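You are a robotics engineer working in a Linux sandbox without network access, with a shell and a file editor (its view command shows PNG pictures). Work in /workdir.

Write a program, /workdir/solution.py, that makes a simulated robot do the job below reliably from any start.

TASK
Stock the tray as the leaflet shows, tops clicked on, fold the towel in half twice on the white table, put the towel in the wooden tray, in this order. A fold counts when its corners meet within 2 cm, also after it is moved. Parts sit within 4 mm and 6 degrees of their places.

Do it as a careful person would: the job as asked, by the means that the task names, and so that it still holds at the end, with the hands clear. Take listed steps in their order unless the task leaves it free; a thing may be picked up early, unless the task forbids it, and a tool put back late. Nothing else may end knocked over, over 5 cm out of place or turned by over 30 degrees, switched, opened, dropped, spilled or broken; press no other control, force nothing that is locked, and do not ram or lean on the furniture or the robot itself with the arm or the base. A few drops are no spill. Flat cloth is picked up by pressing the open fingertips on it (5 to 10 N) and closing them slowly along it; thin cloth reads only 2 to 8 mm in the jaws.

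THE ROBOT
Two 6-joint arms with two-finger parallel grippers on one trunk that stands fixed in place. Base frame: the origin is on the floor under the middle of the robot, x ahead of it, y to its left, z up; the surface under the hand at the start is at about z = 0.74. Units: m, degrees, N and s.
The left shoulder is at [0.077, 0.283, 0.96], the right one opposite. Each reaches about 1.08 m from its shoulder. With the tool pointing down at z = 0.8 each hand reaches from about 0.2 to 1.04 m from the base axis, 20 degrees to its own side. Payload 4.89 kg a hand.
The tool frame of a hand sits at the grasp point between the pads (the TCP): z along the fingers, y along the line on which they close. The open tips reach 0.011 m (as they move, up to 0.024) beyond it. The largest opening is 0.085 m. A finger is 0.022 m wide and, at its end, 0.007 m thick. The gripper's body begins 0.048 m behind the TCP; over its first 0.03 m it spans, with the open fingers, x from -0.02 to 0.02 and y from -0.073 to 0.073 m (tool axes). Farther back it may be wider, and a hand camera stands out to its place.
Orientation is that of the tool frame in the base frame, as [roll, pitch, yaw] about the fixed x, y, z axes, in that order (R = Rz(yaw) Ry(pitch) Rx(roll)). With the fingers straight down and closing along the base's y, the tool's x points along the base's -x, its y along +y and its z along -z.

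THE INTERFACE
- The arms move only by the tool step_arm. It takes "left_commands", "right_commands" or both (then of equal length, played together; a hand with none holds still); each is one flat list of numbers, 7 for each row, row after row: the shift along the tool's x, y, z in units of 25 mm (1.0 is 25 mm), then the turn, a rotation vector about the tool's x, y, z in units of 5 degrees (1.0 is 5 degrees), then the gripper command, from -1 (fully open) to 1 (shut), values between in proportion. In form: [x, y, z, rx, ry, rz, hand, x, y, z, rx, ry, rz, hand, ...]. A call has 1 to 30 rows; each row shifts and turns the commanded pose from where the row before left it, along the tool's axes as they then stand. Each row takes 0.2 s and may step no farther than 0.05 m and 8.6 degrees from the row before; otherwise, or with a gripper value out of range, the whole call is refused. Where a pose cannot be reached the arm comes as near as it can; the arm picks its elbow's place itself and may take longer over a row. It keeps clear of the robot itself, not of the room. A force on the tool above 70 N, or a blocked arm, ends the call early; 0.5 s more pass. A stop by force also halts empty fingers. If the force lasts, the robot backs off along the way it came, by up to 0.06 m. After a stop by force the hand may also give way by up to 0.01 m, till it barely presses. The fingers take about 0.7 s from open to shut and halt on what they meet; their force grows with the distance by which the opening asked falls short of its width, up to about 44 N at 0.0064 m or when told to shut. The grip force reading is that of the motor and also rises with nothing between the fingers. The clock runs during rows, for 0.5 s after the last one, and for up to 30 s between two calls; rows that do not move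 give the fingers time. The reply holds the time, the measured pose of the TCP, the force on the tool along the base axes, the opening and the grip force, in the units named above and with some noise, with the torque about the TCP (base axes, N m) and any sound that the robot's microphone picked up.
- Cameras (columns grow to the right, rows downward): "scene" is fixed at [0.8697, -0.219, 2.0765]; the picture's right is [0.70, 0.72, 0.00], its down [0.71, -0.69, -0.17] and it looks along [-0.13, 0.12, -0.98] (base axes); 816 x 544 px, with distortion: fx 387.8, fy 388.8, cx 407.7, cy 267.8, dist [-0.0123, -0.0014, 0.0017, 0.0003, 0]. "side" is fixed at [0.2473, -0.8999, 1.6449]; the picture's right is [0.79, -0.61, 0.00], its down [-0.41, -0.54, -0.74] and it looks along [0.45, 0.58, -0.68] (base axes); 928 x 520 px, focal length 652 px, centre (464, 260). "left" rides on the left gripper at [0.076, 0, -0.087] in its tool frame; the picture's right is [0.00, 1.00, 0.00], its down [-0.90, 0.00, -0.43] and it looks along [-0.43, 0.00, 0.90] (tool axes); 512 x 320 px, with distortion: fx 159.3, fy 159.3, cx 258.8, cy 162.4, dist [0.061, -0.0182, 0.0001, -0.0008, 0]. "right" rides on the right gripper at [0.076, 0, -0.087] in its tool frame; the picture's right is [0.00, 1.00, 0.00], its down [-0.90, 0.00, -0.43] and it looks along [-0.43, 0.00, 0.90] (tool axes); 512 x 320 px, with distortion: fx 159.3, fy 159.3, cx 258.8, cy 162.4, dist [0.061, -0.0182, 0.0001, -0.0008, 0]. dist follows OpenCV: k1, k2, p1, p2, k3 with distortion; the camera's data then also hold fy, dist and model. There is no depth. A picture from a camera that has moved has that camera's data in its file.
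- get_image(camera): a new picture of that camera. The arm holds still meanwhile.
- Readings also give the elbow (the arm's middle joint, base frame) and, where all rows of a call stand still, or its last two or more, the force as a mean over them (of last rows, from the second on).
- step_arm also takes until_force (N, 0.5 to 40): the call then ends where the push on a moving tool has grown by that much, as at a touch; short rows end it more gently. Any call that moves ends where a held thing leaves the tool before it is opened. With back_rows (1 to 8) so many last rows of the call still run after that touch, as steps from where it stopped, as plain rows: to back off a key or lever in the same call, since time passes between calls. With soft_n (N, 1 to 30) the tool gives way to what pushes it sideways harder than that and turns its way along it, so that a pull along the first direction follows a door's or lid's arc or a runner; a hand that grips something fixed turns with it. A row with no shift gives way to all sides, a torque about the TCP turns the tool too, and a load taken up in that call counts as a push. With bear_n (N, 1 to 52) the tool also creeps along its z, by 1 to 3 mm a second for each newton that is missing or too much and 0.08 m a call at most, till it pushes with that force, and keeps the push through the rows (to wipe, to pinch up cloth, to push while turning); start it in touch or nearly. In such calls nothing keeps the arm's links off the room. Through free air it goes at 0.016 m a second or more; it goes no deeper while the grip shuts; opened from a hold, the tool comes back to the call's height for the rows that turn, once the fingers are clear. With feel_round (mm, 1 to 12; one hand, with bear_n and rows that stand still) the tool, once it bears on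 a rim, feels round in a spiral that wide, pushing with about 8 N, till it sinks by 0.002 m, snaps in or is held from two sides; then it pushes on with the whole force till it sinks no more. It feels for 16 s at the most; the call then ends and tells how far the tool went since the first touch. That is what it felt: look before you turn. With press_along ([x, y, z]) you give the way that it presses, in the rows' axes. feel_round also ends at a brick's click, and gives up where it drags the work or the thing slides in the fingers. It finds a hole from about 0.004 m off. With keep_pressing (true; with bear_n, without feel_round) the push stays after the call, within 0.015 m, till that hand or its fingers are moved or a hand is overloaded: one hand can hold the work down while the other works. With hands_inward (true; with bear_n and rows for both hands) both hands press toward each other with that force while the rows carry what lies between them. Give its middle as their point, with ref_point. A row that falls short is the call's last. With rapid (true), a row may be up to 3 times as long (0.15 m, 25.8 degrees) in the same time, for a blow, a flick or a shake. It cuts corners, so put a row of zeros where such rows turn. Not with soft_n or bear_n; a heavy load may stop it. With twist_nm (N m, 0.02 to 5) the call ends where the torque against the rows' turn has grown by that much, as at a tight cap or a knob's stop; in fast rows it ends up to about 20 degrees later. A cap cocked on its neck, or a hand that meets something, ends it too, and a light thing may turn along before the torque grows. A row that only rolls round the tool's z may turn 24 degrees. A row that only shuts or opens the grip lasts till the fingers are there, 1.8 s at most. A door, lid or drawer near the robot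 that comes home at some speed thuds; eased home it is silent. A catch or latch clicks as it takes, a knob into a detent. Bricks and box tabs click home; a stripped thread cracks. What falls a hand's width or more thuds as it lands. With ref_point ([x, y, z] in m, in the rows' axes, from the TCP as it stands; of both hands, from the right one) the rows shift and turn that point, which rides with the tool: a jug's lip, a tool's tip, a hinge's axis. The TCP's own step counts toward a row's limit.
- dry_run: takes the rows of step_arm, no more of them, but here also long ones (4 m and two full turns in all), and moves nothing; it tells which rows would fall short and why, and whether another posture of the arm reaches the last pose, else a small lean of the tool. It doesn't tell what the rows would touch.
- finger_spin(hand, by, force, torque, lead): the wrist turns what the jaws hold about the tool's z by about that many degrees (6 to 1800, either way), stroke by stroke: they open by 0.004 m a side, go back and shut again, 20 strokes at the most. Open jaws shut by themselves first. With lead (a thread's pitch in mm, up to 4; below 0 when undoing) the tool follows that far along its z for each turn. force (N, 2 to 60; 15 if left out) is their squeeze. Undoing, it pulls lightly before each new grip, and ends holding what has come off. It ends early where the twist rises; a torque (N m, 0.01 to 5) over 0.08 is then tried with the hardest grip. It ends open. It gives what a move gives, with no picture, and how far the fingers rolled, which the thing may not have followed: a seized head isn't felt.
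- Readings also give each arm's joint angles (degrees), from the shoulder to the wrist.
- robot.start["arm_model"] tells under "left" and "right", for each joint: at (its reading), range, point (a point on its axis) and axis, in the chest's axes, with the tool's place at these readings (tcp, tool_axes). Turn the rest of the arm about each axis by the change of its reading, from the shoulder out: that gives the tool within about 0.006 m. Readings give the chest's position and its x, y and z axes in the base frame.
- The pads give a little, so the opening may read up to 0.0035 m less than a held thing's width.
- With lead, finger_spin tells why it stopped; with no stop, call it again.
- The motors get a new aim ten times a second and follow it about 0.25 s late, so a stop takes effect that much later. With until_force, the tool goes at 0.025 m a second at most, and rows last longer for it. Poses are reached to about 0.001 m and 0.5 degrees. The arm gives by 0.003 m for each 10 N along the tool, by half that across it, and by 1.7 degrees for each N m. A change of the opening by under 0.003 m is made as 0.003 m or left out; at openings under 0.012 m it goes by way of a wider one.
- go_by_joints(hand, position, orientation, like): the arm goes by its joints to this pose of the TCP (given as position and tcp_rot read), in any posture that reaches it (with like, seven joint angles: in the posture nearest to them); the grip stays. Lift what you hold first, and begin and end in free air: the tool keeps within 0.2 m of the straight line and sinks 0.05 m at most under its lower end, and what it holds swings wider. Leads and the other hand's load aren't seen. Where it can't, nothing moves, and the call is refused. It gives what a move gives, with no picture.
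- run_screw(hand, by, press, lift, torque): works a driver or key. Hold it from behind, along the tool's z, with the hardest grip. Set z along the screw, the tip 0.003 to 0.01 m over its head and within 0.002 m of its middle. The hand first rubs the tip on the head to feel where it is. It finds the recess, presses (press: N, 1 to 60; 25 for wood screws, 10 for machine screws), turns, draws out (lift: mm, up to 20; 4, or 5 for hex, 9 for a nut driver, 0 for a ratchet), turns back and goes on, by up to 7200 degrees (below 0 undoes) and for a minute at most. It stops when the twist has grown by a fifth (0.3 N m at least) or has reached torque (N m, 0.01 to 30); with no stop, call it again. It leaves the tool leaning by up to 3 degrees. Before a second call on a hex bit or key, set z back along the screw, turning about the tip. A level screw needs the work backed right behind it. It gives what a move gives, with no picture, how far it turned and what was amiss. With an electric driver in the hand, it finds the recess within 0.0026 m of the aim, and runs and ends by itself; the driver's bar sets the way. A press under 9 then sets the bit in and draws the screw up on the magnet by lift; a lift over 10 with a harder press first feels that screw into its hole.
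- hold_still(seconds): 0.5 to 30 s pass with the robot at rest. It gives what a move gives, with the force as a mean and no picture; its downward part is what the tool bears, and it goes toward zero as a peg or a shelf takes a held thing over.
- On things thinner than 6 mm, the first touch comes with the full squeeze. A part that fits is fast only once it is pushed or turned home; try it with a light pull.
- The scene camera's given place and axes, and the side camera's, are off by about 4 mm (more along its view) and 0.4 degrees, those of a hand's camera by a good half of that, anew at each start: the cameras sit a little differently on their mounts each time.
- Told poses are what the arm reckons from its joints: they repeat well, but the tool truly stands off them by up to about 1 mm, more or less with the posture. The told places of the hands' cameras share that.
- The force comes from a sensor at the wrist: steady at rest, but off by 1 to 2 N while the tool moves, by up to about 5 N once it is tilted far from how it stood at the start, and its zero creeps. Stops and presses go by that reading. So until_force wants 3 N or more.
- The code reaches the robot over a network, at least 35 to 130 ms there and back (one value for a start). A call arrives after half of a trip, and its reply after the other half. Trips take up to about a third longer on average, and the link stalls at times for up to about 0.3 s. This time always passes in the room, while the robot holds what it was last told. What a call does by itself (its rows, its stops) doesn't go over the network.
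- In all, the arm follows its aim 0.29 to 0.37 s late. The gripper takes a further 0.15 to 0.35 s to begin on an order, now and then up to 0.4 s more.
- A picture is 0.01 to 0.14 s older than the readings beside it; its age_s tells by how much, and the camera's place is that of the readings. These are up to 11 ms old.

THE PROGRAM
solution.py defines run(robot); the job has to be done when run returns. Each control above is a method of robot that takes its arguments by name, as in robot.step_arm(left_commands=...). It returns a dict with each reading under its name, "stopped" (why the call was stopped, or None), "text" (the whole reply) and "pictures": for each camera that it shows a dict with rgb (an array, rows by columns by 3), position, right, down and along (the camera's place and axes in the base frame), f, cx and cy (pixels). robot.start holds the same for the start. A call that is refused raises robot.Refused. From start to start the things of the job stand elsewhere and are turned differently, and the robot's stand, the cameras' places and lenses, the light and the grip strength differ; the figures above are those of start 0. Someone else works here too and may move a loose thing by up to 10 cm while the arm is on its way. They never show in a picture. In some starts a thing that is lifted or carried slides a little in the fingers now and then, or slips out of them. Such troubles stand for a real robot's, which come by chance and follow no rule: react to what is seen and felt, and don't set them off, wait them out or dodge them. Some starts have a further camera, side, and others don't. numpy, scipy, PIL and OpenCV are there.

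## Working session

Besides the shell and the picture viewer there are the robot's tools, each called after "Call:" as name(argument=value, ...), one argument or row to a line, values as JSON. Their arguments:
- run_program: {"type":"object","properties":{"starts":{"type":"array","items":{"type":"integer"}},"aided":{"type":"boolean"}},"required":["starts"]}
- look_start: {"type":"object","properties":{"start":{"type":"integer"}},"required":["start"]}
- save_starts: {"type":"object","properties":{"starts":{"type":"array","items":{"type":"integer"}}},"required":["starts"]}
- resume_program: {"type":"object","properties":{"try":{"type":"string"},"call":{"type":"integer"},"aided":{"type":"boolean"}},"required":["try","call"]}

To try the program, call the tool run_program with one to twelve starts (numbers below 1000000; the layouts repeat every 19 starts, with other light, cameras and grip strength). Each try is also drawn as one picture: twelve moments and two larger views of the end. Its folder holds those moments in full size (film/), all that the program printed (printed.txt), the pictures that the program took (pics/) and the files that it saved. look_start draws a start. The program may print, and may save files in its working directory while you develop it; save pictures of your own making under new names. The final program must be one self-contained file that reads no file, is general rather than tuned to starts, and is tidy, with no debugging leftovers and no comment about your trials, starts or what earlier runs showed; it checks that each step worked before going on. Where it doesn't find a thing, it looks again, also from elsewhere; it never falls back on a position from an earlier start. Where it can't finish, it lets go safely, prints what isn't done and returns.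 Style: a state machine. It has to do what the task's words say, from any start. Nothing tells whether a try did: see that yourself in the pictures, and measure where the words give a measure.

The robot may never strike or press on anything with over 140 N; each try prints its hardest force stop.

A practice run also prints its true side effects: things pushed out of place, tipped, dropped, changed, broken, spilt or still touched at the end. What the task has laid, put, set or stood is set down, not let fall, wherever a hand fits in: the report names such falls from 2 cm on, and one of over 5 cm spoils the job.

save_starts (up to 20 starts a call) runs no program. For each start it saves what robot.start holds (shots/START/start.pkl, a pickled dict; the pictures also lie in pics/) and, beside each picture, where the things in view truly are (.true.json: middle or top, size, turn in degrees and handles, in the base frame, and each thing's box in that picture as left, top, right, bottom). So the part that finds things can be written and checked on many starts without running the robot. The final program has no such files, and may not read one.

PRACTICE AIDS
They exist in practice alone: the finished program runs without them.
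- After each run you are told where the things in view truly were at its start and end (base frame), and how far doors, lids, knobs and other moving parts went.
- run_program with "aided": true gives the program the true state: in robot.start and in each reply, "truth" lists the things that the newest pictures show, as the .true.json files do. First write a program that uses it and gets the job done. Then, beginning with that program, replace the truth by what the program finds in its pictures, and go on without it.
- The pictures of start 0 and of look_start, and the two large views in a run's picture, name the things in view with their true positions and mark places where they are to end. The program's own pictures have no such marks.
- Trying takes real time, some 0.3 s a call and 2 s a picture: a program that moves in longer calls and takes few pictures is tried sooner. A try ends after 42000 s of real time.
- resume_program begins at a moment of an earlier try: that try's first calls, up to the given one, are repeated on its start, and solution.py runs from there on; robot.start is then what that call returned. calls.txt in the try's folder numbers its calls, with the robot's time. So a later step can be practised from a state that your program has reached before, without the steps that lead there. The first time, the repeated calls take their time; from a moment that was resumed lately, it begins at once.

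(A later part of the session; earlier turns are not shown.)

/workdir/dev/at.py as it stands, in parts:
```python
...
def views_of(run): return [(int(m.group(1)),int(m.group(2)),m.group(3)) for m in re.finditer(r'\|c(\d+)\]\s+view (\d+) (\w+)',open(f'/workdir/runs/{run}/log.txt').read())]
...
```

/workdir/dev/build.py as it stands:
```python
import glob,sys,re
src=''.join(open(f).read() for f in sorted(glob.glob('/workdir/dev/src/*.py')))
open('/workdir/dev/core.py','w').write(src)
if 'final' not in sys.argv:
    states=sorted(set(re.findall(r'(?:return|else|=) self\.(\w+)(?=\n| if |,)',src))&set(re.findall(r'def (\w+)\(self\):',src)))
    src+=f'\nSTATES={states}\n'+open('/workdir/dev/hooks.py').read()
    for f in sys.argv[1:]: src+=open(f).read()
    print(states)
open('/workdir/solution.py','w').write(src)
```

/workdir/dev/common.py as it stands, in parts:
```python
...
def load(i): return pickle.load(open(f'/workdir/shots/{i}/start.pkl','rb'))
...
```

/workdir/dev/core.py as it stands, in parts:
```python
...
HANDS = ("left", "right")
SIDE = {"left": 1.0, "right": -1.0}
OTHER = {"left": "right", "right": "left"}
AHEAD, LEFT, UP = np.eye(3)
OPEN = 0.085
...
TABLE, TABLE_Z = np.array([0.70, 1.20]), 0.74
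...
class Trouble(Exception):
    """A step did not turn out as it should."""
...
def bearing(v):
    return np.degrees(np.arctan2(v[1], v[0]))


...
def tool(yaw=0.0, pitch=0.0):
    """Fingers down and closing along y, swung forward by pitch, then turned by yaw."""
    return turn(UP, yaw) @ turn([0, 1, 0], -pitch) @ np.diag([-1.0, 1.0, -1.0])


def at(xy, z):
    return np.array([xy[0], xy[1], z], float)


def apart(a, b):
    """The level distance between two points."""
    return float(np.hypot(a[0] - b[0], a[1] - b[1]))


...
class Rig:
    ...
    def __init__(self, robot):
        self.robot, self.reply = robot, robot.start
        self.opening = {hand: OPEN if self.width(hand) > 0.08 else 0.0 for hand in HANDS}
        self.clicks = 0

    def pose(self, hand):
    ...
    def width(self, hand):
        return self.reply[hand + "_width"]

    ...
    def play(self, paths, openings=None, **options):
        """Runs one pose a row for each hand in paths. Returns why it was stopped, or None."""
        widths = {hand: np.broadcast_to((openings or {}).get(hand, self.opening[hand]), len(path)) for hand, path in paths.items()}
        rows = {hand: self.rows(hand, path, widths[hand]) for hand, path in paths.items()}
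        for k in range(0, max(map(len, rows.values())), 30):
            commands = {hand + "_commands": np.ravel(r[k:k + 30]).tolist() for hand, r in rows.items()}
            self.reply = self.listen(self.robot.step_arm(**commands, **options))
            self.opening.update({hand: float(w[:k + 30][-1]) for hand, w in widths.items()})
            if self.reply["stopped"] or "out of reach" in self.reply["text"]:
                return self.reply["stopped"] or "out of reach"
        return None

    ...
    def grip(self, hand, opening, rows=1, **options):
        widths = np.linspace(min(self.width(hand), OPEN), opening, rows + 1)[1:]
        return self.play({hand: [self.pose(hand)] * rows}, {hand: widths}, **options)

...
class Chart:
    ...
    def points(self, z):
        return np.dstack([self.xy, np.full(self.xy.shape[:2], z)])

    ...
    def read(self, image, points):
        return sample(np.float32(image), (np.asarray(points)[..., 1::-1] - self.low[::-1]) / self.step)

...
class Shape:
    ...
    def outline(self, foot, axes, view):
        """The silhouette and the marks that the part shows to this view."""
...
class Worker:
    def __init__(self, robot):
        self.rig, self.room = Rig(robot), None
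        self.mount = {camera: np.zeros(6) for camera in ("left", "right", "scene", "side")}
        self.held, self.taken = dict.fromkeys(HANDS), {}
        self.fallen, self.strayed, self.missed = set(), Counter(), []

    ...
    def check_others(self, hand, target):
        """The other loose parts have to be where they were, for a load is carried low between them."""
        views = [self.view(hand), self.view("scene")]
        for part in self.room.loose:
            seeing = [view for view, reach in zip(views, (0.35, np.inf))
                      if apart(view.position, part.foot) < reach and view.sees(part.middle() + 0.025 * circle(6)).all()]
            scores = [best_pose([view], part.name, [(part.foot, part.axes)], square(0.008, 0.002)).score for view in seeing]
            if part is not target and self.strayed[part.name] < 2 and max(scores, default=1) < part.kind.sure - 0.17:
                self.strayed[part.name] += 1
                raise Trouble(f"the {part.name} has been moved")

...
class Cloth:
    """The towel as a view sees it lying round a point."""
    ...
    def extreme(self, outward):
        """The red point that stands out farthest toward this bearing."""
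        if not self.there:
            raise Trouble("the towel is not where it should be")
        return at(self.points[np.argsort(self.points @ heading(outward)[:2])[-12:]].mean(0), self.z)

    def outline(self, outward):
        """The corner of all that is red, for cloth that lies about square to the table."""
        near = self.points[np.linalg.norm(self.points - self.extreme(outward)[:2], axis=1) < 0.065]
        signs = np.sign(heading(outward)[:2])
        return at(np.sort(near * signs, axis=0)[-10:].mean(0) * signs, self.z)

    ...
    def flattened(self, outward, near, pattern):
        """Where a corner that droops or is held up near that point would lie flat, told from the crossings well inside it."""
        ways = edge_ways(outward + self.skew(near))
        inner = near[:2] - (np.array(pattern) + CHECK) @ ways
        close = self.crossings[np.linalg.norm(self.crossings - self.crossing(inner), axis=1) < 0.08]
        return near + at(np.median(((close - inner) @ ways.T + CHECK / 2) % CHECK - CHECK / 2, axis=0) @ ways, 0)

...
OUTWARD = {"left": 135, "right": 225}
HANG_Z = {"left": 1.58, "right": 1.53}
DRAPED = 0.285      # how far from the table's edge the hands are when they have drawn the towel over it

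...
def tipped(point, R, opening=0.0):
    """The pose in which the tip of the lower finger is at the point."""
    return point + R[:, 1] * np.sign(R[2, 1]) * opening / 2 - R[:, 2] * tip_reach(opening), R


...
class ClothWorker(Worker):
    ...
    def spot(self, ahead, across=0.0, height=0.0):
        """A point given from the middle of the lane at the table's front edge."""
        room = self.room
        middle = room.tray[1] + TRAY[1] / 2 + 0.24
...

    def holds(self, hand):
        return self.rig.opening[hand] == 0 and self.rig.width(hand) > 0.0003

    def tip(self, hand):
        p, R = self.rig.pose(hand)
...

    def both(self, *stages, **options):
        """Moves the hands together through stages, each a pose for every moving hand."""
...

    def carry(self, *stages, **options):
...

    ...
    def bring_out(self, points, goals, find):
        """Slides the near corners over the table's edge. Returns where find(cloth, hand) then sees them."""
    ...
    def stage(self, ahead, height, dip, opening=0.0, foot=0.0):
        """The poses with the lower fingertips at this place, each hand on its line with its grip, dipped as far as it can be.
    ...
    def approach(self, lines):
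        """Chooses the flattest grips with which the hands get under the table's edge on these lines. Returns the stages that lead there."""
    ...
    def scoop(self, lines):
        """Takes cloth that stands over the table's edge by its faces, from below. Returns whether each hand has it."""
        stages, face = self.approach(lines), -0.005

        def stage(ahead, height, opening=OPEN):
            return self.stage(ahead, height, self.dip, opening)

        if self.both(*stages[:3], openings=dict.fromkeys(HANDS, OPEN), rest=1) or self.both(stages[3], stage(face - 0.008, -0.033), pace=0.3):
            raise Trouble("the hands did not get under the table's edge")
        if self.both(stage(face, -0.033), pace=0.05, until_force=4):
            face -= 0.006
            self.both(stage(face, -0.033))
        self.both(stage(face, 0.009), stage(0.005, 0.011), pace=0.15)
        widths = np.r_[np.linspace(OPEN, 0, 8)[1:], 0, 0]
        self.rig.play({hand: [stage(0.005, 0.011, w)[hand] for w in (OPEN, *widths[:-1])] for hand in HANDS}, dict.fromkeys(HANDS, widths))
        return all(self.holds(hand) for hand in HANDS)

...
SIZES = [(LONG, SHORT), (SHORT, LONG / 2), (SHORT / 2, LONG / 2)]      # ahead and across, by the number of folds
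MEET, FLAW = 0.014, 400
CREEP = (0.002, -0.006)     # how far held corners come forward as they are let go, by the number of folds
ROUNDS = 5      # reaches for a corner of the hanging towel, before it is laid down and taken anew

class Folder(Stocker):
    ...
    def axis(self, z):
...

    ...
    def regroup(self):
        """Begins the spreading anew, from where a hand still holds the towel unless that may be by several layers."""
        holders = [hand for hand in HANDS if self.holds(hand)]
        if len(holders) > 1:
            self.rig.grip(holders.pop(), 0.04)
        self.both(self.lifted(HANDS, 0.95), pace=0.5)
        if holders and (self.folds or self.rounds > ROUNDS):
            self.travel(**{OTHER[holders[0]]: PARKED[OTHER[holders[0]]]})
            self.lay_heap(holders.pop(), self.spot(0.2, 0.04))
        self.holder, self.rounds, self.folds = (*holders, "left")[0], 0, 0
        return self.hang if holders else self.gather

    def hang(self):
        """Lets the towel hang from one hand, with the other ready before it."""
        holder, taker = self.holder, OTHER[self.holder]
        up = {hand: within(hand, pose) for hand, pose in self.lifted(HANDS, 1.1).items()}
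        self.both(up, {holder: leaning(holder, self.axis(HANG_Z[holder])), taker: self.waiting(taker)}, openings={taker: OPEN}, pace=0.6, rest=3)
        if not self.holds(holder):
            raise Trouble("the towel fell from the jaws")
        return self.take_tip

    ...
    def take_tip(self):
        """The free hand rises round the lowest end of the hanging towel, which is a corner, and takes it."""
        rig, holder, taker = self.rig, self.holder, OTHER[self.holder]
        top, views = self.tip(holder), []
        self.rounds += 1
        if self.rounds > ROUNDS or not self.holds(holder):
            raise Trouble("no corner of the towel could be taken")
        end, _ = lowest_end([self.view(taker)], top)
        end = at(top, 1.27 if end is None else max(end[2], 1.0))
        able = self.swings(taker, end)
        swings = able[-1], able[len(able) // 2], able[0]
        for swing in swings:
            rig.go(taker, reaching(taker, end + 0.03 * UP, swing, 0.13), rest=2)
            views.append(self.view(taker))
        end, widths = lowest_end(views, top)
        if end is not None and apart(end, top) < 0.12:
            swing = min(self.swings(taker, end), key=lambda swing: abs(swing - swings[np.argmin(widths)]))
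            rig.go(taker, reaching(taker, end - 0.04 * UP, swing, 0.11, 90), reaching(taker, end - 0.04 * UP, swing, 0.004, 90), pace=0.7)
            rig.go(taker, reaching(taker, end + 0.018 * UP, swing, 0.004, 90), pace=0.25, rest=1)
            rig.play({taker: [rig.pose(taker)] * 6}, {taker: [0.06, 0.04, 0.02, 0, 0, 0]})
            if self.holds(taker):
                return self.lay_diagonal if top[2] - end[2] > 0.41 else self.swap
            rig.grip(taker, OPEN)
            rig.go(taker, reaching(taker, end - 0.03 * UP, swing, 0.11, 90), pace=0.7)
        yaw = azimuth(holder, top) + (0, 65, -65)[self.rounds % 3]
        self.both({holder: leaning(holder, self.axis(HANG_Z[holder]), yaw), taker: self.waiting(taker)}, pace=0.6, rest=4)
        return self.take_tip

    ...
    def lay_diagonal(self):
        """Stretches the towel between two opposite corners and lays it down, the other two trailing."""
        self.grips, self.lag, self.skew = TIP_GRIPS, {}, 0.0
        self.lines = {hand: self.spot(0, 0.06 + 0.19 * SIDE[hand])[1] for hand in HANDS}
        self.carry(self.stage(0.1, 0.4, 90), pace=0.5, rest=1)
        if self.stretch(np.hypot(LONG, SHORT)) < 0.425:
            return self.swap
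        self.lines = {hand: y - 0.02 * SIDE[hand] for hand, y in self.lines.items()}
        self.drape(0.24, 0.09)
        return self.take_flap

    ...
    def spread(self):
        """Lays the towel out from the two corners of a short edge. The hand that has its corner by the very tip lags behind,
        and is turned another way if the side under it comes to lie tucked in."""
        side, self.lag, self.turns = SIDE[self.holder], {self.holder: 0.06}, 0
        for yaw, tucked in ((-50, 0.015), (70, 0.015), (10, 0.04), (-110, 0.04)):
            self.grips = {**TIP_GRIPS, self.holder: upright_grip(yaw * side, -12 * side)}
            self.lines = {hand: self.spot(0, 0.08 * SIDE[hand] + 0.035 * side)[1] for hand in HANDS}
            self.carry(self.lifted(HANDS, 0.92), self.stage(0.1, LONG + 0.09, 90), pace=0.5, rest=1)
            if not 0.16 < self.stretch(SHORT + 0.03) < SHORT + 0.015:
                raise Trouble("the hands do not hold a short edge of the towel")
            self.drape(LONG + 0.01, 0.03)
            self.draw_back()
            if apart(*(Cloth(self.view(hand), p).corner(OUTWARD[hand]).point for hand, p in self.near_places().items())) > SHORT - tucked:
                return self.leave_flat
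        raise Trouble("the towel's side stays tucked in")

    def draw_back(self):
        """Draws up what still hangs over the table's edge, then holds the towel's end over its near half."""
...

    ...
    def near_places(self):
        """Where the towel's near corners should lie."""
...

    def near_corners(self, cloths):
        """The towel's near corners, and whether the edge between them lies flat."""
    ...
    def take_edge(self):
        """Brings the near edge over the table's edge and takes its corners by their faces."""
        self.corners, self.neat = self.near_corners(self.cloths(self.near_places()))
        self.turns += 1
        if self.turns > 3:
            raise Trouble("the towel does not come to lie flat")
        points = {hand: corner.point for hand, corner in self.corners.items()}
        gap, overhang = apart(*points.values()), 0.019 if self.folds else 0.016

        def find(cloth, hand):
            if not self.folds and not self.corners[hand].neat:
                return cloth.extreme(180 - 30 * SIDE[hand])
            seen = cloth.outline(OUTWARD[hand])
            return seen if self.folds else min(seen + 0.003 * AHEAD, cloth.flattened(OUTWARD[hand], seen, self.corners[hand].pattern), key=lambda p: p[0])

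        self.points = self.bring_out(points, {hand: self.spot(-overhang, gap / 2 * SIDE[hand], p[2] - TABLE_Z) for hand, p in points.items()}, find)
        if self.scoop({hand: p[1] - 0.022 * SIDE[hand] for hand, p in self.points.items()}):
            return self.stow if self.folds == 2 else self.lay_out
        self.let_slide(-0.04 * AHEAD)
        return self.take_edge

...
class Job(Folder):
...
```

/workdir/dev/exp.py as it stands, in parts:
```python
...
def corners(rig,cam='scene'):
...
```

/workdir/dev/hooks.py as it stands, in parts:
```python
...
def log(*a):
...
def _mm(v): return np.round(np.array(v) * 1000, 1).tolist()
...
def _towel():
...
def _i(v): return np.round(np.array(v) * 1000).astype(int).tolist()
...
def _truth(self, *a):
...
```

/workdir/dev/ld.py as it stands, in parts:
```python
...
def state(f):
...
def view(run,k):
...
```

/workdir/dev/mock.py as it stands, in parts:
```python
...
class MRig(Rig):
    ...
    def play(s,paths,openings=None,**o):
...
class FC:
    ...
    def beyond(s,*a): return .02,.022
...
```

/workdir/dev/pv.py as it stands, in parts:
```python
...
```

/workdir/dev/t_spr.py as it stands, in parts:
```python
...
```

View /workdir/view/out.png

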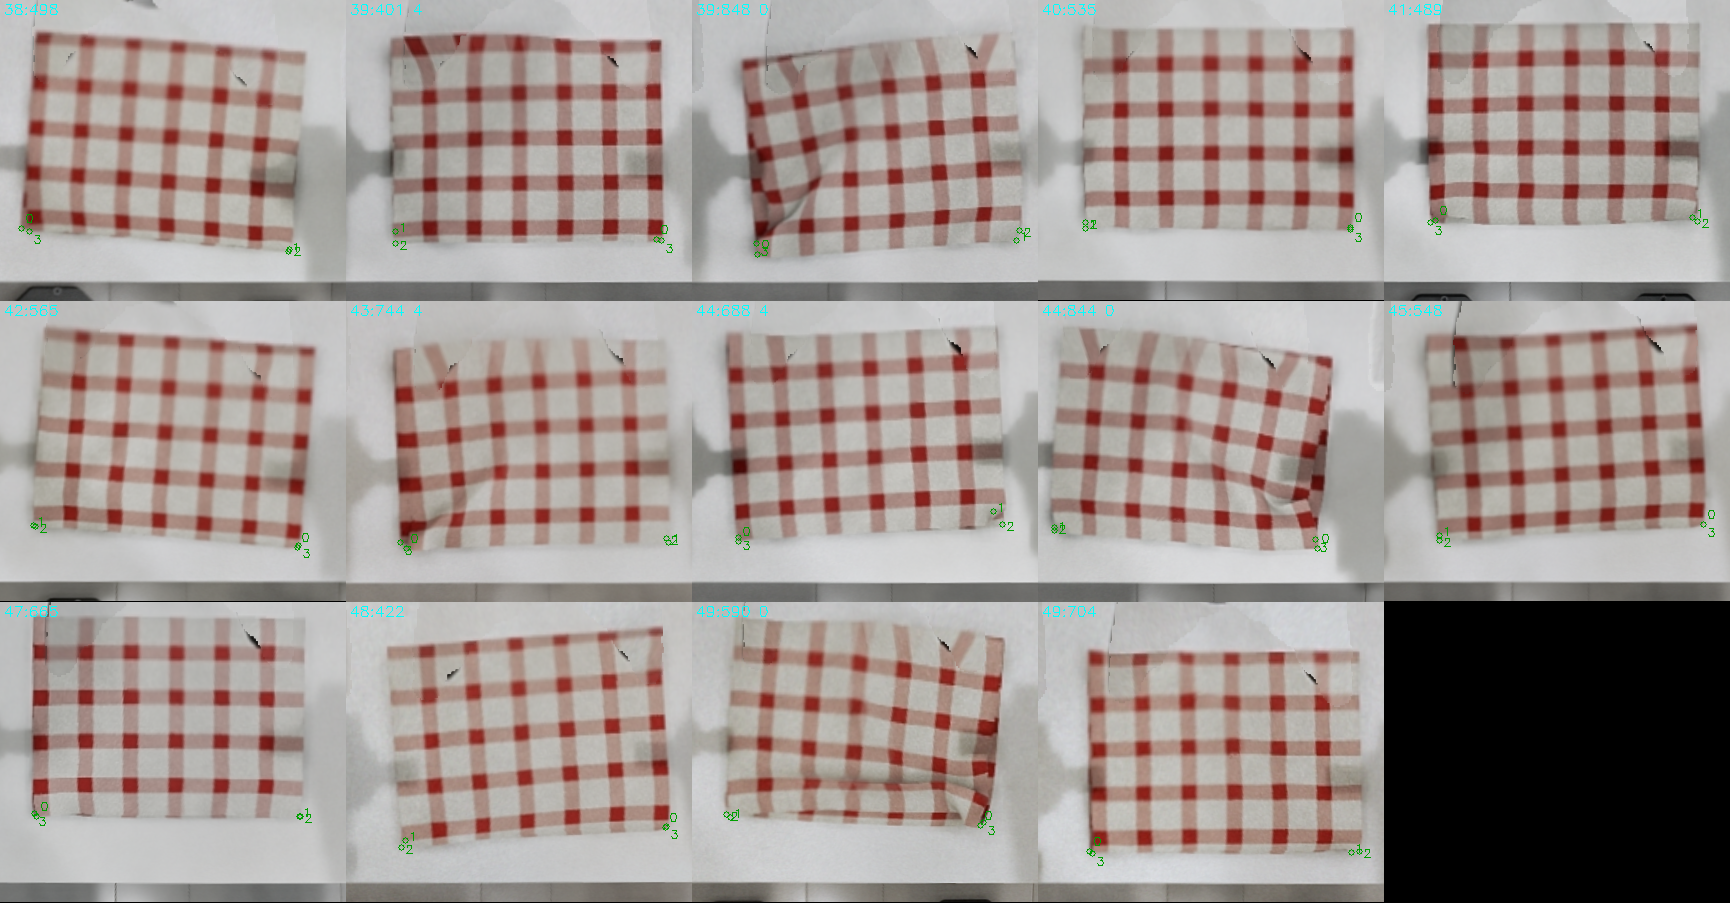

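```bash
cd /workdir && cat dev/ld.py && cat > dev/t_find.py <<'E'
import sys,re,os; sys.path.insert(0,'/workdir/dev')
from ld import *
from at import views_of
for d in sorted(glob.glob('/workdir/runs/*_start*')):
    run=os.path.basename(d)
    if run[:3] not in sys.argv[1:]: continue
    L=open(d+'/log.txt').read(); V=views_of(run)
    for m in re.finditer(r'c(\d+)\] STATE (lay_out|stow)',L):
        c=int(m.group(1)); s=pickle.load(open(f'{d}/state_{c}.pkl','rb')); folds=s['rest']['folds']
        if not folds: continue
        o=state(f'{d}/state_{c}.pkl').spot(0); out=f'{folds} {run[:3]}_{run[9:]}:{c}'
        for h in HANDS:
            k=[k for cc,k,cam in V if cc<c and cam==h][-1]; v=view(f'{d}/views/{k:03d}.pkl'); p=s['rest']['points'][h]
            cl=Cloth(v,p); seen=cl.outline(OUTWARD[h]); co=s['cs']['corners'][h]
            f=cl.flattened(OUTWARD[h],seen,co['pattern'])
            out+=f" | {h[0]} flaw {co['flaw']:.0f} seen {(seen-o)[0]*1000:.0f} flat {(f-o)[0]*1000:.0f} dy {(f-seen)[1]*1000:.0f}"
        print(out)
E
python dev/t_find.py 026 025 | sort
```

```text
import sys,pickle,glob,time; sys.path.insert(0,'/workdir/dev')
from core import *
import core
def state(f):
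    d=pickle.load(open(f,'rb')); room=Room(None,None,None,None); room.__dict__.update(d['room']); room.loose=[Part(**p) for p in room.loose]; room.done=list(d['room'].get('placed',d['room'].get('done')))
    class J(Job):
        def __init__(s): s.fallen=set(); s.room=room; s.mount=d['mount']; s.steps=d['steps']
    return J()
def states(run): return sorted(glob.glob(f'/workdir/runs/{run}/state_*.pkl'),key=lambda f:int(f.split('_')[-1][:-4]))
def view(run,k):
    d=pickle.load(open(f'/workdir/runs/{run}/views/{int(k):03d}.pkl','rb')); v=View.__new__(View); v.__dict__.update(d)
    v.rgb=v.rgb.astype(np.float32); v.free=v.free.astype(np.float32); v.slopes=slopes(v.rgb); return vTraceback (most recent call last):
  File "/workdir/dev/t_find.py", line 13, in <module>
    k=[k for cc,k,cam in V if cc<c and cam==h][-1]; v=view(f'{d}/views/{k:03d}.pkl'); p=s['rest']['points'][h]
                                                      ~~~~^^^^^^^^^^^^^^^^^^^^^^^^^^
TypeError: view() missing 1 required positional argument: 'k'
```

```bash
cd /workdir && sed -i "s#view(f'{d}/views/{k:03d}.pkl')#view(run,k)#" dev/t_find.py && python dev/t_find.py 026 025 | sort
```

```text
1 026_38:524 | l flaw 0 seen -19 flat -17 dy 0 | r flaw 0 seen -20 flat -19 dy 1
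1 026_39:426 | l flaw 0 seen -19 flat -18 dy -1 | r flaw 0 seen -19 flat -17 dy 1
1 026_40:560 | l flaw 0 seen -19 flat -16 dy -0 | r flaw 0 seen -20 flat -19 dy 1
1 026_41:514 | l flaw 5 seen -17 flat -20 dy 2 | r flaw 0 seen -19 flat -19 dy -0
1 026_42:590 | l flaw 0 seen -19 flat -17 dy -0 | r flaw 0 seen -20 flat -18 dy 1
1 026_43:769 | l flaw 0 seen -18 flat -17 dy 2 | r flaw 0 seen -21 flat -20 dy 0
1 026_44:713 | l flaw 11 seen -19 flat -19 dy 0 | r flaw 0 seen -20 flat -19 dy 1
1 026_45:573 | l flaw 0 seen -20 flat -17 dy 4 | r flaw 0 seen -20 flat -18 dy 2
1 026_47:690 | l flaw 0 seen -18 flat -18 dy 1 | r flaw 0 seen -20 flat -18 dy -0
1 026_48:447 | l flaw 0 seen -19 flat -17 dy 2 | r flaw 0 seen -20 flat -19 dy 2
1 026_49:729 | l flaw 0 seen -20 flat -17 dy 1 | r flaw 0 seen -19 flat -17 dy -0
2 026_38:562 | l flaw 49 seen -17 flat -19 dy -2 | r flaw 32 seen -20 flat -20 dy 1
2 026_40:597 | l flaw 2 seen -19 flat -18 dy 1 | r flaw 0 seen -19 flat -18 dy 3
2 026_41:551 | l flaw 2 seen -18 flat -17 dy 0 | r flaw 0 seen -19 flat -20 dy -0
2 026_42:627 | l flaw 0 seen -20 flat -19 dy -4 | r flaw 13 seen -19 flat -19 dy 2
2 026_45:610 | l flaw 9 seen -20 flat -18 dy -1 | r flaw 42 seen -18 flat -19 dy 3
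2 026_47:727 | l flaw 17 seen -15 flat -18 dy -1 | r flaw 0 seen -18 flat -19 dy -2
2 026_48:484 | l flaw 8 seen -21 flat -18 dy -1 | r flaw 10 seen -20 flat -18 dy 3
2 026_49:766 | l flaw 0 seen -18 flat -19 dy -0 | r flaw 3 seen -20 flat -22 dy 0
```

```bash
cd /workdir && cp -r dev/src dev/src_old10 && python - <<'E'
import sys; sys.path.insert(0,'dev'); from ed import *
sub('a_geometry',"        self.clicks = 0\n","        self.clicks, self.emptied = 0, set()\n")
sub('a_geometry',"""            if self.reply["stopped"] or "out of reach" in self.reply["text"]:""",
"""            self.emptied |= set(re.findall(r"(\\w+) hand\\): the held thing left", self.reply["text"]))
            self.emptied -= {hand for hand in HANDS if self.opening[hand]}
            if self.reply["stopped"] or "out of reach" in self.reply["text"]:""")
sub('g_clothworker',"self.rig.width(hand) > 0.0003","self.rig.width(hand) > (0.0012 if hand in self.rig.emptied else 0.0003)")
sub('e_worker',"self.fallen, self.strayed, self.missed = set(), Counter(), []","self.fallen, self.strayed, self.missed = set(), set(), []")
sub('e_worker',"self.strayed[part.name] < 2 and","part.name not in self.strayed and")
sub('e_worker',"self.strayed[part.name] += 1","self.strayed.add(part.name)")
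sub('i_towel',"holders = [hand for hand in HANDS if self.holds(hand)]","holders = [hand for hand in (self.holder, OTHER[self.holder]) if self.holds(hand)]")
sub('i_towel',"> 0.41 else","> 0.39 else"); sub('i_towel',"< 0.425:","< 0.44:")
sub('i_towel',"""        holder, taker = self.holder, OTHER[self.holder]
        self.carry({hand: tipped(self.axis(1.16 if hand == holder else 1.26) + 0.09 * SIDE[hand] * LEFT,
                                 tool(-25 * SIDE[hand], 45)) for hand in HANDS}, pace=0.6)
        self.rig.grip(holder, OPEN)
        self.holder = taker
""","""        self.holder = OTHER[self.holder]
        self.carry({hand: tipped(self.axis(1.26 if hand == self.holder else 1.16) + 0.09 * SIDE[hand] * LEFT,
                                 tool(-25 * SIDE[hand], 45)) for hand in HANDS}, pace=0.6)
        self.rig.grip(OTHER[self.holder], OPEN)
""")
sub('i_towel',"for yaw, tucked in ((-50, 0.015), (70, 0.015), (10, 0.04), (-110, 0.04)):","for yaw, tucked in ((-50, 0.015), (70, 0.04)):")
sub('i_towel',"""        raise Trouble("the towel's side stays tucked in")""","""        self.holder = OTHER[self.holder]
        raise Trouble("the towel's side stays tucked in")""")
cut('i_towel',"        gap, overhang = apart","        if self.scoop(","""        goals = {hand: self.spot(-OVERHANG[self.folds] if self.corners[hand].neat else -0.016, apart(*points.values()) / 2 * SIDE[hand], p[2] - TABLE_Z)
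                 for hand, p in points.items()}

        def find(cloth, hand):
            if not self.corners[hand].neat:
                return cloth.extreme(180 - 30 * SIDE[hand])
            seen = cloth.outline(OUTWARD[hand])
            return min(seen + 0.003 * AHEAD, cloth.flattened(OUTWARD[hand], seen, self.corners[hand].pattern), key=lambda p: p[0])

        self.points = self.bring_out(points, goals, find)
""")
sub('i_towel',"MEET, FLAW = 0.014, 400\n","MEET, FLAW = 0.014, 400\nOVERHANG = (0.02, 0.022, 0.022)     # how far a flat corner is slid over the table's edge, by the number of folds\n")
sub('g_clothworker',"DRAPED = 0.285 ","SCOOPED = (0.004, 0.015)    # where the lower fingertips are as the jaws shut on an edge: ahead of the table's edge, and above it\nDRAPED = 0.285 ")
sub('g_clothworker',"self.both(stage(face, 0.009), stage(0.005, 0.011), pace=0.15)","self.both(stage(face, 0.007), stage(*SCOOPED), pace=0.15)")
sub('g_clothworker',"stage(0.005, 0.011, w)","stage(*SCOOPED, w)")
E
python dev/t_spr.py 026 | head -50; grep -h "stretch" runs/026_*/log.txt | awk '$3>380{print $3}' | sort -n | tr '\n' ' '
```

```text
38 r L:c3[0,-18,-1] R:c2[-22,0,-43] ['177'] c414:288 c425:297 []
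39 r L:c1[-1,-17,0] R:c0[23,0,-25] ['220'] c360:293 []
39 r L:c3[-1,-19,0] R:c2[26,1,-30] ['214'] c637:220 c648:221 c658:222 []
39 l L:c0[18,0,-24] R:c1[12,19,-1] ['232'] c765:293 []
39 l L:c0[34,0,-27] R:c1[7,19,-1] ['214'] []
40 r L:c1[-3,-20,0] R:c0[-16,-4,-60] [] ['the towel got away on ', 'the towel got away on ']
40 l L:c1[-2,-21,14] R:c0[-4,10,1] ['219'] c403:223 c414:200 c424:223 c435:223 ["the towel's side stays", "the towel's side stays"]
40 r L:c2[0,-13,1] R:c3[27,1,-23] ['224'] c476:163 c487:288 []
41 l L:c3[20,1,-29] R:c2[0,12,1] ['227'] c430:255 c441:291 []
42 l L:c3[-26,14,-26] R:c2[34,-12,1] ['240'] c342:293 []
42 r L:c1[0,-19,-1] R:c0[25,1,-21] ['215'] c516:293 []
43 l L:c3[24,13,-22] R:c2[14,19,-3] ['209'] c419:173 c430:172 c440:209 c451:216 ["the towel's side stays", "the towel's side stays"]
43 l L:c3[27,0,-28] R:c2[7,15,-2] ['193'] c497:237 c508:239 c518:230 c529:232 ["the towel's side stays", "the towel's side stays"]
43 r L:c0[24,-19,-15] R:c1[37,-15,-13] [] ['the towel got away on ', 'the towel got away on ']
43 r L:c0[1,-17,0] R:c1[39,4,-29] ['196'] c638:221 c649:255 c659:256 []
44 r L:c3[0,-17,0] R:c2[9,2,-55] ['212'] c456:92 c467:140 c477:142 c488:105 ["the towel's side stays", "the towel's side stays"]
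44 r L:c0[1,-14,0] R:c1[26,14,-46] [] ['the towel got away on ', 'the towel got away on ']
44 l L:c3[37,3,-17] R:c2[-2,14,1] ['206'] c577:292 []
44 r L:c3[1,-19,0] R:c2[34,0,-13] ['214'] c640:291 []
44 l L:c2[37,1,-32] R:c3[9,19,-1] ['220'] c796:290 []
45 l L:c2[31,1,-24] R:c3[4,21,-1] [] ['the towel got away on ', 'the towel got away on ']
45 r L:c1[-2,-20,1] R:c0[19,0,-25] ['225'] c507:291 []
46 r L:c2[-2,-12,1] R:c3[23,0,-23] ['212'] c607:291 []
46 r L:c2[-1,-11,1] R:c3[26,1,-15] ['224'] c685:214 c696:297 []
46 r L:c2[-1,-12,1] R:c3[34,-5,-3] ['225'] c761:170 c772:218 c782:221 c793:219 ["the towel's side stays", "the towel's side stays"]
46 r L:c1[0,-21,0] R:c0[18,1,-37] ['216'] c849:294 []
47 r L:c0[-3,-16,-1] R:c1[15,-1,-37] ['226'] c386:230 c397:228 c407:228 c418:226 ["the towel's side stays", "the towel's side stays"]
47 r L:c3[-1,-20,-1] R:c2[32,-1,-22] ['209'] c459:293 []
47 r L:c0[-3,-13,0] R:c1[15,-3,-66] [] ['the towel got away on ', 'the towel got away on ']
47 l L:c3[21,1,-22] R:c2[1,12,2] ['231'] c613:219 c624:294 []
48 r L:c1[2,-18,-1] R:c0[22,1,-23] ['218'] c374:295 []
49 r L:c2[-1,-13,0] R:c3[9,0,-8] ['229'] c454:168 c465:171 c475:218 c486:171 ["the towel's side stays", "the towel's side stays"]
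49 l L:c2[34,1,-14] R:c3[4,17,1] ['238'] c542:293 []
49 r L:c0[1,-12,1] R:c1[-9,0,-9] ['241'] c656:294 []
in in in in in 425 451 455 459 464 466 467 471 476 482 482 483 484 485 485 486 486 492 493 494 497 498 500 500 502 505 505 506 506 507 507 509 510 510 521 525 
```

```bash
cd /workdir && cat > dev/r.py <<'E'
PATIENCE = 14; _LIMIT[0] = 10800; _LAB = 1550
_SC = [(.016, [(.005, .019)]), (.020, [(.004, .015)]), (.020, [(.005, .011)]), (.024, [(.003, .013)]), (.020, [(.008, .012), (.004, .016)])]
_PA = [('P0', .002, ((.54, .75, 75), (.15, .42, 60))), ('P1', -.007, ((.54, .75, 75), (.15, .42, 60))), ('P2', -.003, ((.48, .77, 75), (.26, .62, 66), (.1, .41, 58), (.03, .23, 52)))]
_K = [0, 0]
_take_edge, _fold_over = Job.take_edge, Job.fold_over
def take_edge(self):
    global OVERHANG, _PATH
    if not _K[0]: _K[:] = [int(self.room.tray[0] * 1e5) % 5 + 1, int(self.room.tray[1] * 1e5) % 3]
    lab = not self.folds and self.rig.reply['time'] < _LAB - 50
    v = _K[0] % 5 if lab else 1
    OVERHANG, _PATH = (_SC[v][0], .022, .022), _SC[v][1]
    _K[0] += 1; log('VARIANT', v, 'folds', self.folds)
    return _take_edge(self)
def scoop(self, lines):
    stages, face = self.approach(lines), -0.005
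    def stage(ahead, height, opening=OPEN): return self.stage(ahead, height, self.dip, opening)
    if self.both(*stages[:3], openings=dict.fromkeys(HANDS, OPEN), rest=1) or self.both(stages[3], stage(face - 0.008, -0.033), pace=0.3):
        raise Trouble("the hands did not get under the table's edge")
    if self.both(stage(face, -0.033), pace=0.05, until_force=4):
        face -= 0.006
        self.both(stage(face, -0.033))
    self.both(stage(face, 0.007), *(stage(*p) for p in _PATH), pace=0.15)
    self.view('left'); self.view('right')
    if _towel() is not None: log('  OPENSCOOP', str(_i(_towel() - self.spot(0))).replace(' ', ''))
    widths = np.r_[np.linspace(OPEN, 0, 8)[1:], 0, 0]
    self.rig.play({hand: [stage(*_PATH[-1], w)[hand] for w in (OPEN, *widths[:-1])] for hand in HANDS}, dict.fromkeys(HANDS, widths))
    log('  scoop', all(self.holds(hand) for hand in HANDS), [_mm(self.rig.width(h)) for h in HANDS])
    _truth(self)
    return all(self.holds(hand) for hand in HANDS)
def fold_over(self):
    if self.folds or self.rig.reply['time'] > _LAB: return _fold_over(self)
    log('STATE lab')
    half, places = SIZES[self.folds][0] / 2 - 0.015, self.near_places()
    held = {hand: Cloth(self.view(hand), at(self.tip(hand), places[hand][2])).beyond(SIDE[hand], self.tip(hand), self.corners[hand].pattern[::-1]) for hand in HANDS}
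    depth, across = np.mean(list(held.values()), axis=0)
    self.lag = {hand: held[hand][0] - depth for hand in HANDS}
    skew, lines = np.degrees(2 * self.lag["right"] / (self.lines["left"] - self.lines["right"])), self.lines
    self.skew, self.turns = skew, 0
    self.draw_back()
    for _ in range(2):
        under, neat = self.near_corners({hand: Cloth(self.view(hand), places[hand]) for hand in HANDS})
        if not neat: break
        left, right = (under[hand].point for hand in HANDS)
        ahead, self.skew = (left[0] + right[0]) / 2 - self.spot(0)[0], bearing(left - right) - 90
        aside = (left[1] + right[1]) / 2 + (DRAPED - ahead) * np.radians(self.skew) - across - np.mean(list(self.lines.values()))
        self.lines = {hand: y + aside for hand, y in self.lines.items()}
        name, creep, path = _PA[_K[1] % 3]; _K[1] += 1
        stages = [self.stage(ahead + depth + creep + more * half, height * half, dip, foot=ahead + half) for more, height, dip in (*path, (0, .014 / half, self.dip))]
        self.carry(*stages, pace=0.3, rest=1)
        self.view('left'); self.view('right'); log('  DESCENT', name, self.rig.robot.n)
        self.carry(*stages[-2::-1], pace=0.5)
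        self.skew, self.lines = skew, lines
        self.draw_back()
    return self.leave_flat
Job.take_edge, Job.fold_over, Job.scoop = take_edge, fold_over, scoop
E
python dev/build.py dev/r.py && python -c "import solution" && cat dev/mock.py | head -60
```

```text
['calibrate', 'check', 'check_fold', 'check_tray', 'choose', 'drag', 'fetch', 'finish', 'fit', 'fold_over', 'gather', 'hand_over', 'hang', 'lay_diagonal', 'lay_out', 'leave_flat', 'make_room', 'overview', 'pick', 'recover', 'regroup', 'spread', 'stocked', 'stow', 'survey', 'swap', 'take_edge', 'take_flap', 'take_tip', 'turn_over', 'turn_round', 'uncover']
"""kinematic check of the towel states in all layouts"""
import sys,glob,json,collections; sys.path.insert(0,'/workdir/dev')
from ld import *
from t_face import joints
def layout(i):
    T={t['name']+str('top' in t):t for f in glob.glob(f'/workdir/shots/{i}/pics/*.true.json') for t in json.load(open(f))['things']}
    x0,y0=T['white tableTrue']['top'][:2]; l=T.get('leafletFalse',{'centre':[x0+.123,y0-.105],'yaw':-90})
    room=Room(np.array([x0,y0]),np.array([x0-.165,y0-.295,0]),np.array([x0-.25,y0+.415,0]),np.array([*l['centre'][:2],l['yaw']+90]))
    room.done=list(STEPS)
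    return room
REC=collections.defaultdict(list)
class MRig(Rig):
    def __init__(s,job): s.job=job; s.P=dict(PARKED); s.opening=dict.fromkeys(HANDS,OPEN); s.clicks=0
    def pose(s,h): return s.P[h]
    def reaches(s,stages): return all(posture(h,p,16,157) for st in stages for h,p in st.items()) and (s.job.dip>50 or s.job.room.table[0]>.8)
    def width(s,h): return max(s.opening[h],.002)
    def play(s,paths,openings=None,**o):
        n=len(next(iter(paths.values()))); job=s.job
        for k in range(n):
            prev=dict(s.P)
            for h in paths: s.P[h]=paths[h][k]; s.opening[h]=float(np.broadcast_to((openings or {}).get(h,s.opening[h]),n)[k])
            S={h:np.vstack([arms(h,s.P[h]),carried(hand_spheres(s.opening[h]),s.P[h])]) for h in HANDS}
            d=between(S['left'],S['right'])
            for h in paths:
                j=joints(h,s.P[h]); j0=joints(h,prev[h]); sp=S[h]; e=job.room.table[0]-.35
                posts=job.room.posts()
                tr=job.room.tray; pts=sp[:,:3]
                g=job.room.fixed_gap(pts)
                things=(np.minimum(g,post_gap(pts,posts))-sp[:,3]).min()
                body=np.r_[0:len(sp)-len(hand_spheres(0)),len(sp)-len(hand_spheres(0))+18:len(sp)]
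                table=(np.hypot(np.maximum(e-pts[:,0],0),np.maximum(pts[:,2]-.74,0))-sp[:,3])[body].min()
                step=max(abs(a-b) for a,b in zip(j[:6],j0[:6]))
                REC[job.state,h].append((job.no,j[1],j[2],j[3],j[4],j[5],j[6],things*1000,table*1000,d*1000,step))
                if np.linalg.norm(s.P[h][0]-prev[h][0])>.05 or angle_between(s.P[h][1],prev[h][1])>8.6: print('ROW TOO LONG',job.state)
        job.time+=n*.2+.5
def arms(hand,pose):
    (p,R),side=pose,SIDE[hand]; base,flange=np.array([.06,.42*side,.96]),p-.242*R[:,2]; out=heading(azimuth(hand,flange)); across=np.array([-out[1],out[0],0.])
    link=unit(np.cross(R[:,2],across)); wrist=flange-.1*link; sh=np.radians(joints(hand,pose)[1])
    J=np.array([base+.425*(np.sin(sh)*out+np.cos(sh)*UP),wrist+.127*side*across,wrist,flange]); J=np.vstack([np.linspace(*J[:2],6),J[2:]])
    return np.c_[J,np.full(len(J),.062)]
CNT=[0]
class FC:
    there=True
    def beyond(s,*a): return .02,.022
    def __init__(s,v,p,reach=0): s.p=np.array(p)
    points=property(lambda s: s.p[:2]+[.04,0]+np.random.uniform(-1,1,(900,2))*[.073,.11])
    def extreme(s,o): return s.p+[0,0,0]+np.random.rand()*1e-4
    def outline(s,o): return s.p.copy()
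    def corner(s,o):
        CNT[0]+=1; return Corner(s.p.copy(),(.015,.039),100*(CNT[0] in (2,3)))
    def stacked(s,o): return Corner(s.p.copy(),(.015,.039),0)
    def uppermost(s,o,n,p): return Corner(np.array(n),p,0)
    def flattened(s,o,n,p): return n
core.Cloth=FC
class M(Job):
    def __init__(s,i,first):
        core.Rig=lambda r:None; Job.__init__(s,None); s.rig=MRig(s); s.room=layout(i); s.no=i; s.steps=[]; s.time=0; s.first=first; s.tips=0
    def view(s,c): return None
    def stretch(s,most):
        gap=most-(.045 if s.state!='spread' else .1)
```

```bash
cd /workdir && sed -i 's/s.clicks=0$/s.clicks=0; s.emptied=set()/' dev/mock.py && timeout 500 python dev/mock.py 2>&1 | tail -32 | cut -c1-200
```

```text
gather       l sh -31@0   el 29@18  111@0   nod 53@18  144@8   j5 90@0   90@0    roll -10@3    17@0    d 300@0   things 9@3     table 27@0    arms 293@0   step 13@18
gather       r sh -29@0   el 56@7   118@0   nod 81@0   148@0   j5 90@0   90@0    roll -20@0    17@16   d 310@0   things 9@18    table 27@0    arms 293@0   step 9@1
hang         l sh -36@1   el 28@3   135@1   nod 81@7   204@0   j5 89@0   115@1   roll 0@0      22@1    d 266@1   things 14@3    table 55@0    arms 146@1   step 9@1
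hang         r sh -35@3   el 25@1   128@3   nod 82@8   203@0   j5 70@3   92@1    roll -20@0    2@0     d 276@3   things 41@16   table 55@16   arms 146@1   step 10@16
take_tip     r sh 3@3     el 58@17  119@3   nod 155@1  242@3   j5 27@0   123@0   roll -26@3    9@3     d 421@3   things 90@16   table 126@16  arms 80@3    step 15@3
swap         l sh 2@1     el 37@3   101@1   nod 114@1  201@0   j5 78@17  144@7   roll 0@3      24@1    d 472@1   things 89@3    table 399@3   arms 46@17   step 10@1
swap         r sh 12@3    el 34@1   90@3    nod 123@3  192@3   j5 39@0   116@17  roll -9@0     4@17    d 554@3   things 294@0   table 421@0   arms 46@17   step 10@3
take_tip     l sh -9@1    el 86@7   133@1   nod 157@1  254@1   j5 54@1   157@0   roll -10@1    32@1    d 327@1   things 45@0    table 77@18   arms 65@1    step 17@1
lay_diagonal l sh -34@8   el 33@18  140@0   nod 81@8   234@1   j5 64@8   147@0   roll 0@8      79@16   d 289@8   things 54@18   table 122@0   arms 209@8   step 10@0
lay_diagonal r sh -21@0   el 31@18  134@0   nod 85@7   222@3   j5 66@7   115@8   roll -48@3    1@8     d 363@0   things 51@3    table 122@0   arms 209@8   step 8@0
take_flap    l sh 25@0    el 33@7   104@8   nod 91@7   136@0   j5 90@0   102@0   roll -29@3    65@16   d 610@8   things 69@18   table 29@0    arms 65@1    step 12@0
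take_flap    r sh 31@0    el 27@1   97@0    nod 94@18  135@0   j5 78@0   90@0    roll -48@18   41@16   d 648@0   things 25@3    table 29@0    arms 44@16   step 13@16
spread       l sh -27@8   el 33@18  144@8   nod 66@1   145@0   j5 90@0   103@1   roll 23@3     65@16   d 326@8   things 58@3    table 53@1    arms 40@16   step 6@18
spread       r sh -20@0   el 15@7   138@0   nod 66@18  145@0   j5 78@0   90@0    roll -48@18   -14@16  d 373@0   things 31@3    table 53@16   arms 40@16   step 7@1
leave_flat   l sh 18@8    el 21@7   124@8   nod 84@7   143@0   j5 101@3  105@3   roll 32@3     54@16   d 492@8   things 91@7    table 37@0    arms 152@16  step 9@7
leave_flat   r sh 22@0    el 23@7   119@0   nod 89@7   143@0   j5 74@16  79@0    roll -46@18   -25@16  d 524@0   things 52@3    table 37@0    arms 152@16  step 7@7
take_edge    l sh -6@8    el 15@7   157@8   nod 78@7   243@0   j5 75@8   108@1   roll -24@3    94@1    d 274@0   things 82@0    table 22@0    arms 60@3    step 34@16
take_edge    r sh 1@0     el 18@7   153@3   nod 84@7   237@3   j5 75@0   115@8   roll -82@18   79@16   d 298@3   things 46@0    table 22@0    arms 60@3    step 28@3
lay_out      l sh -23@8   el 51@7   157@0   nod 72@8   221@0   j5 78@8   108@1   roll 64@3     94@1    d 283@0   things 49@3    table 45@0    arms 108@8   step 17@0
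lay_out      r sh -19@0   el 48@7   153@3   nod 74@16  217@0   j5 75@0   111@8   roll -85@3    -51@8   d 309@0   things 9@3     table 45@0    arms 108@8   step 16@3
fold_over    l sh 9@8     el 39@7   154@16  nod 93@18  229@0   j5 74@8   105@0   roll 63@3     92@1    d 301@0   things 102@0   table 24@1    arms 108@8   step 8@8
fold_over    r sh 10@0    el 34@1   153@0   nod 93@16  231@0   j5 75@0   113@8   roll -86@18   -54@16  d 294@0   things 10@7    table 24@1    arms 108@8   step 8@3
check_fold   l sh -2@8    el 85@7   154@16  nod 113@7  216@0   j5 73@8   105@1   roll -17@3    90@1    d 301@0   things 105@3   table 81@1    arms 99@8    step 14@0
check_fold   r sh 3@0     el 82@1   154@0   nod 112@1  217@0   j5 79@18  113@8   roll -85@18   25@16   d 294@0   things 97@3    table 81@1    arms 99@8    step 15@0
turn_round   l sh 2@8     el 29@7   139@8   nod 95@7   172@8   j5 91@3   102@0   roll -67@3    41@1    d 411@8   things 76@7    table 25@0    arms 165@7   step 9@0
turn_round   r sh 11@0    el 56@7   127@0   nod 104@7  167@0   j5 78@0   88@0    roll -37@18   79@16   d 485@0   things 52@0    table 25@0    arms 165@7   step 8@0
stow         l sh 3@8     el 32@18  157@8   nod 116@3  223@0   j5 76@18  105@1   roll 42@0     89@1    d 286@8   things 6@1     table 40@0    arms 119@3   step 9@0
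stow         r sh 0@0     el 80@1   156@8   nod 127@3  219@3   j5 57@18  97@1    roll -136@0   -57@8   d 299@8   things 6@1     table 40@0    arms 119@3   step 8@3
check_tray   l sh -31@0   el 57@18  122@8   nod 80@0   169@16  j5 79@0   90@0    roll 5@3      56@1    d 300@0   things 9@3     table 73@0    arms 119@3   step 10@3
check_tray   r sh -14@8   el 77@7   156@8   nod 110@7  181@16  j5 61@0   91@1    roll -136@0   2@1     d 299@8   things 23@1    table 73@0    arms 119@3   step 13@0
finish       l sh -31@0   el 111@0  111@0   nod 80@0   80@0    j5 90@0   90@0    roll 17@0     17@0    d 300@0   things 9@3     table 434@0   arms 486@0   step 0@0
finish       r sh -29@0   el 83@7   116@0   nod 81@0   117@8   j5 90@0   90@0    roll -20@0    2@1     d 310@0   things 131@8   table 243@7   arms 486@0   step 7@0
```

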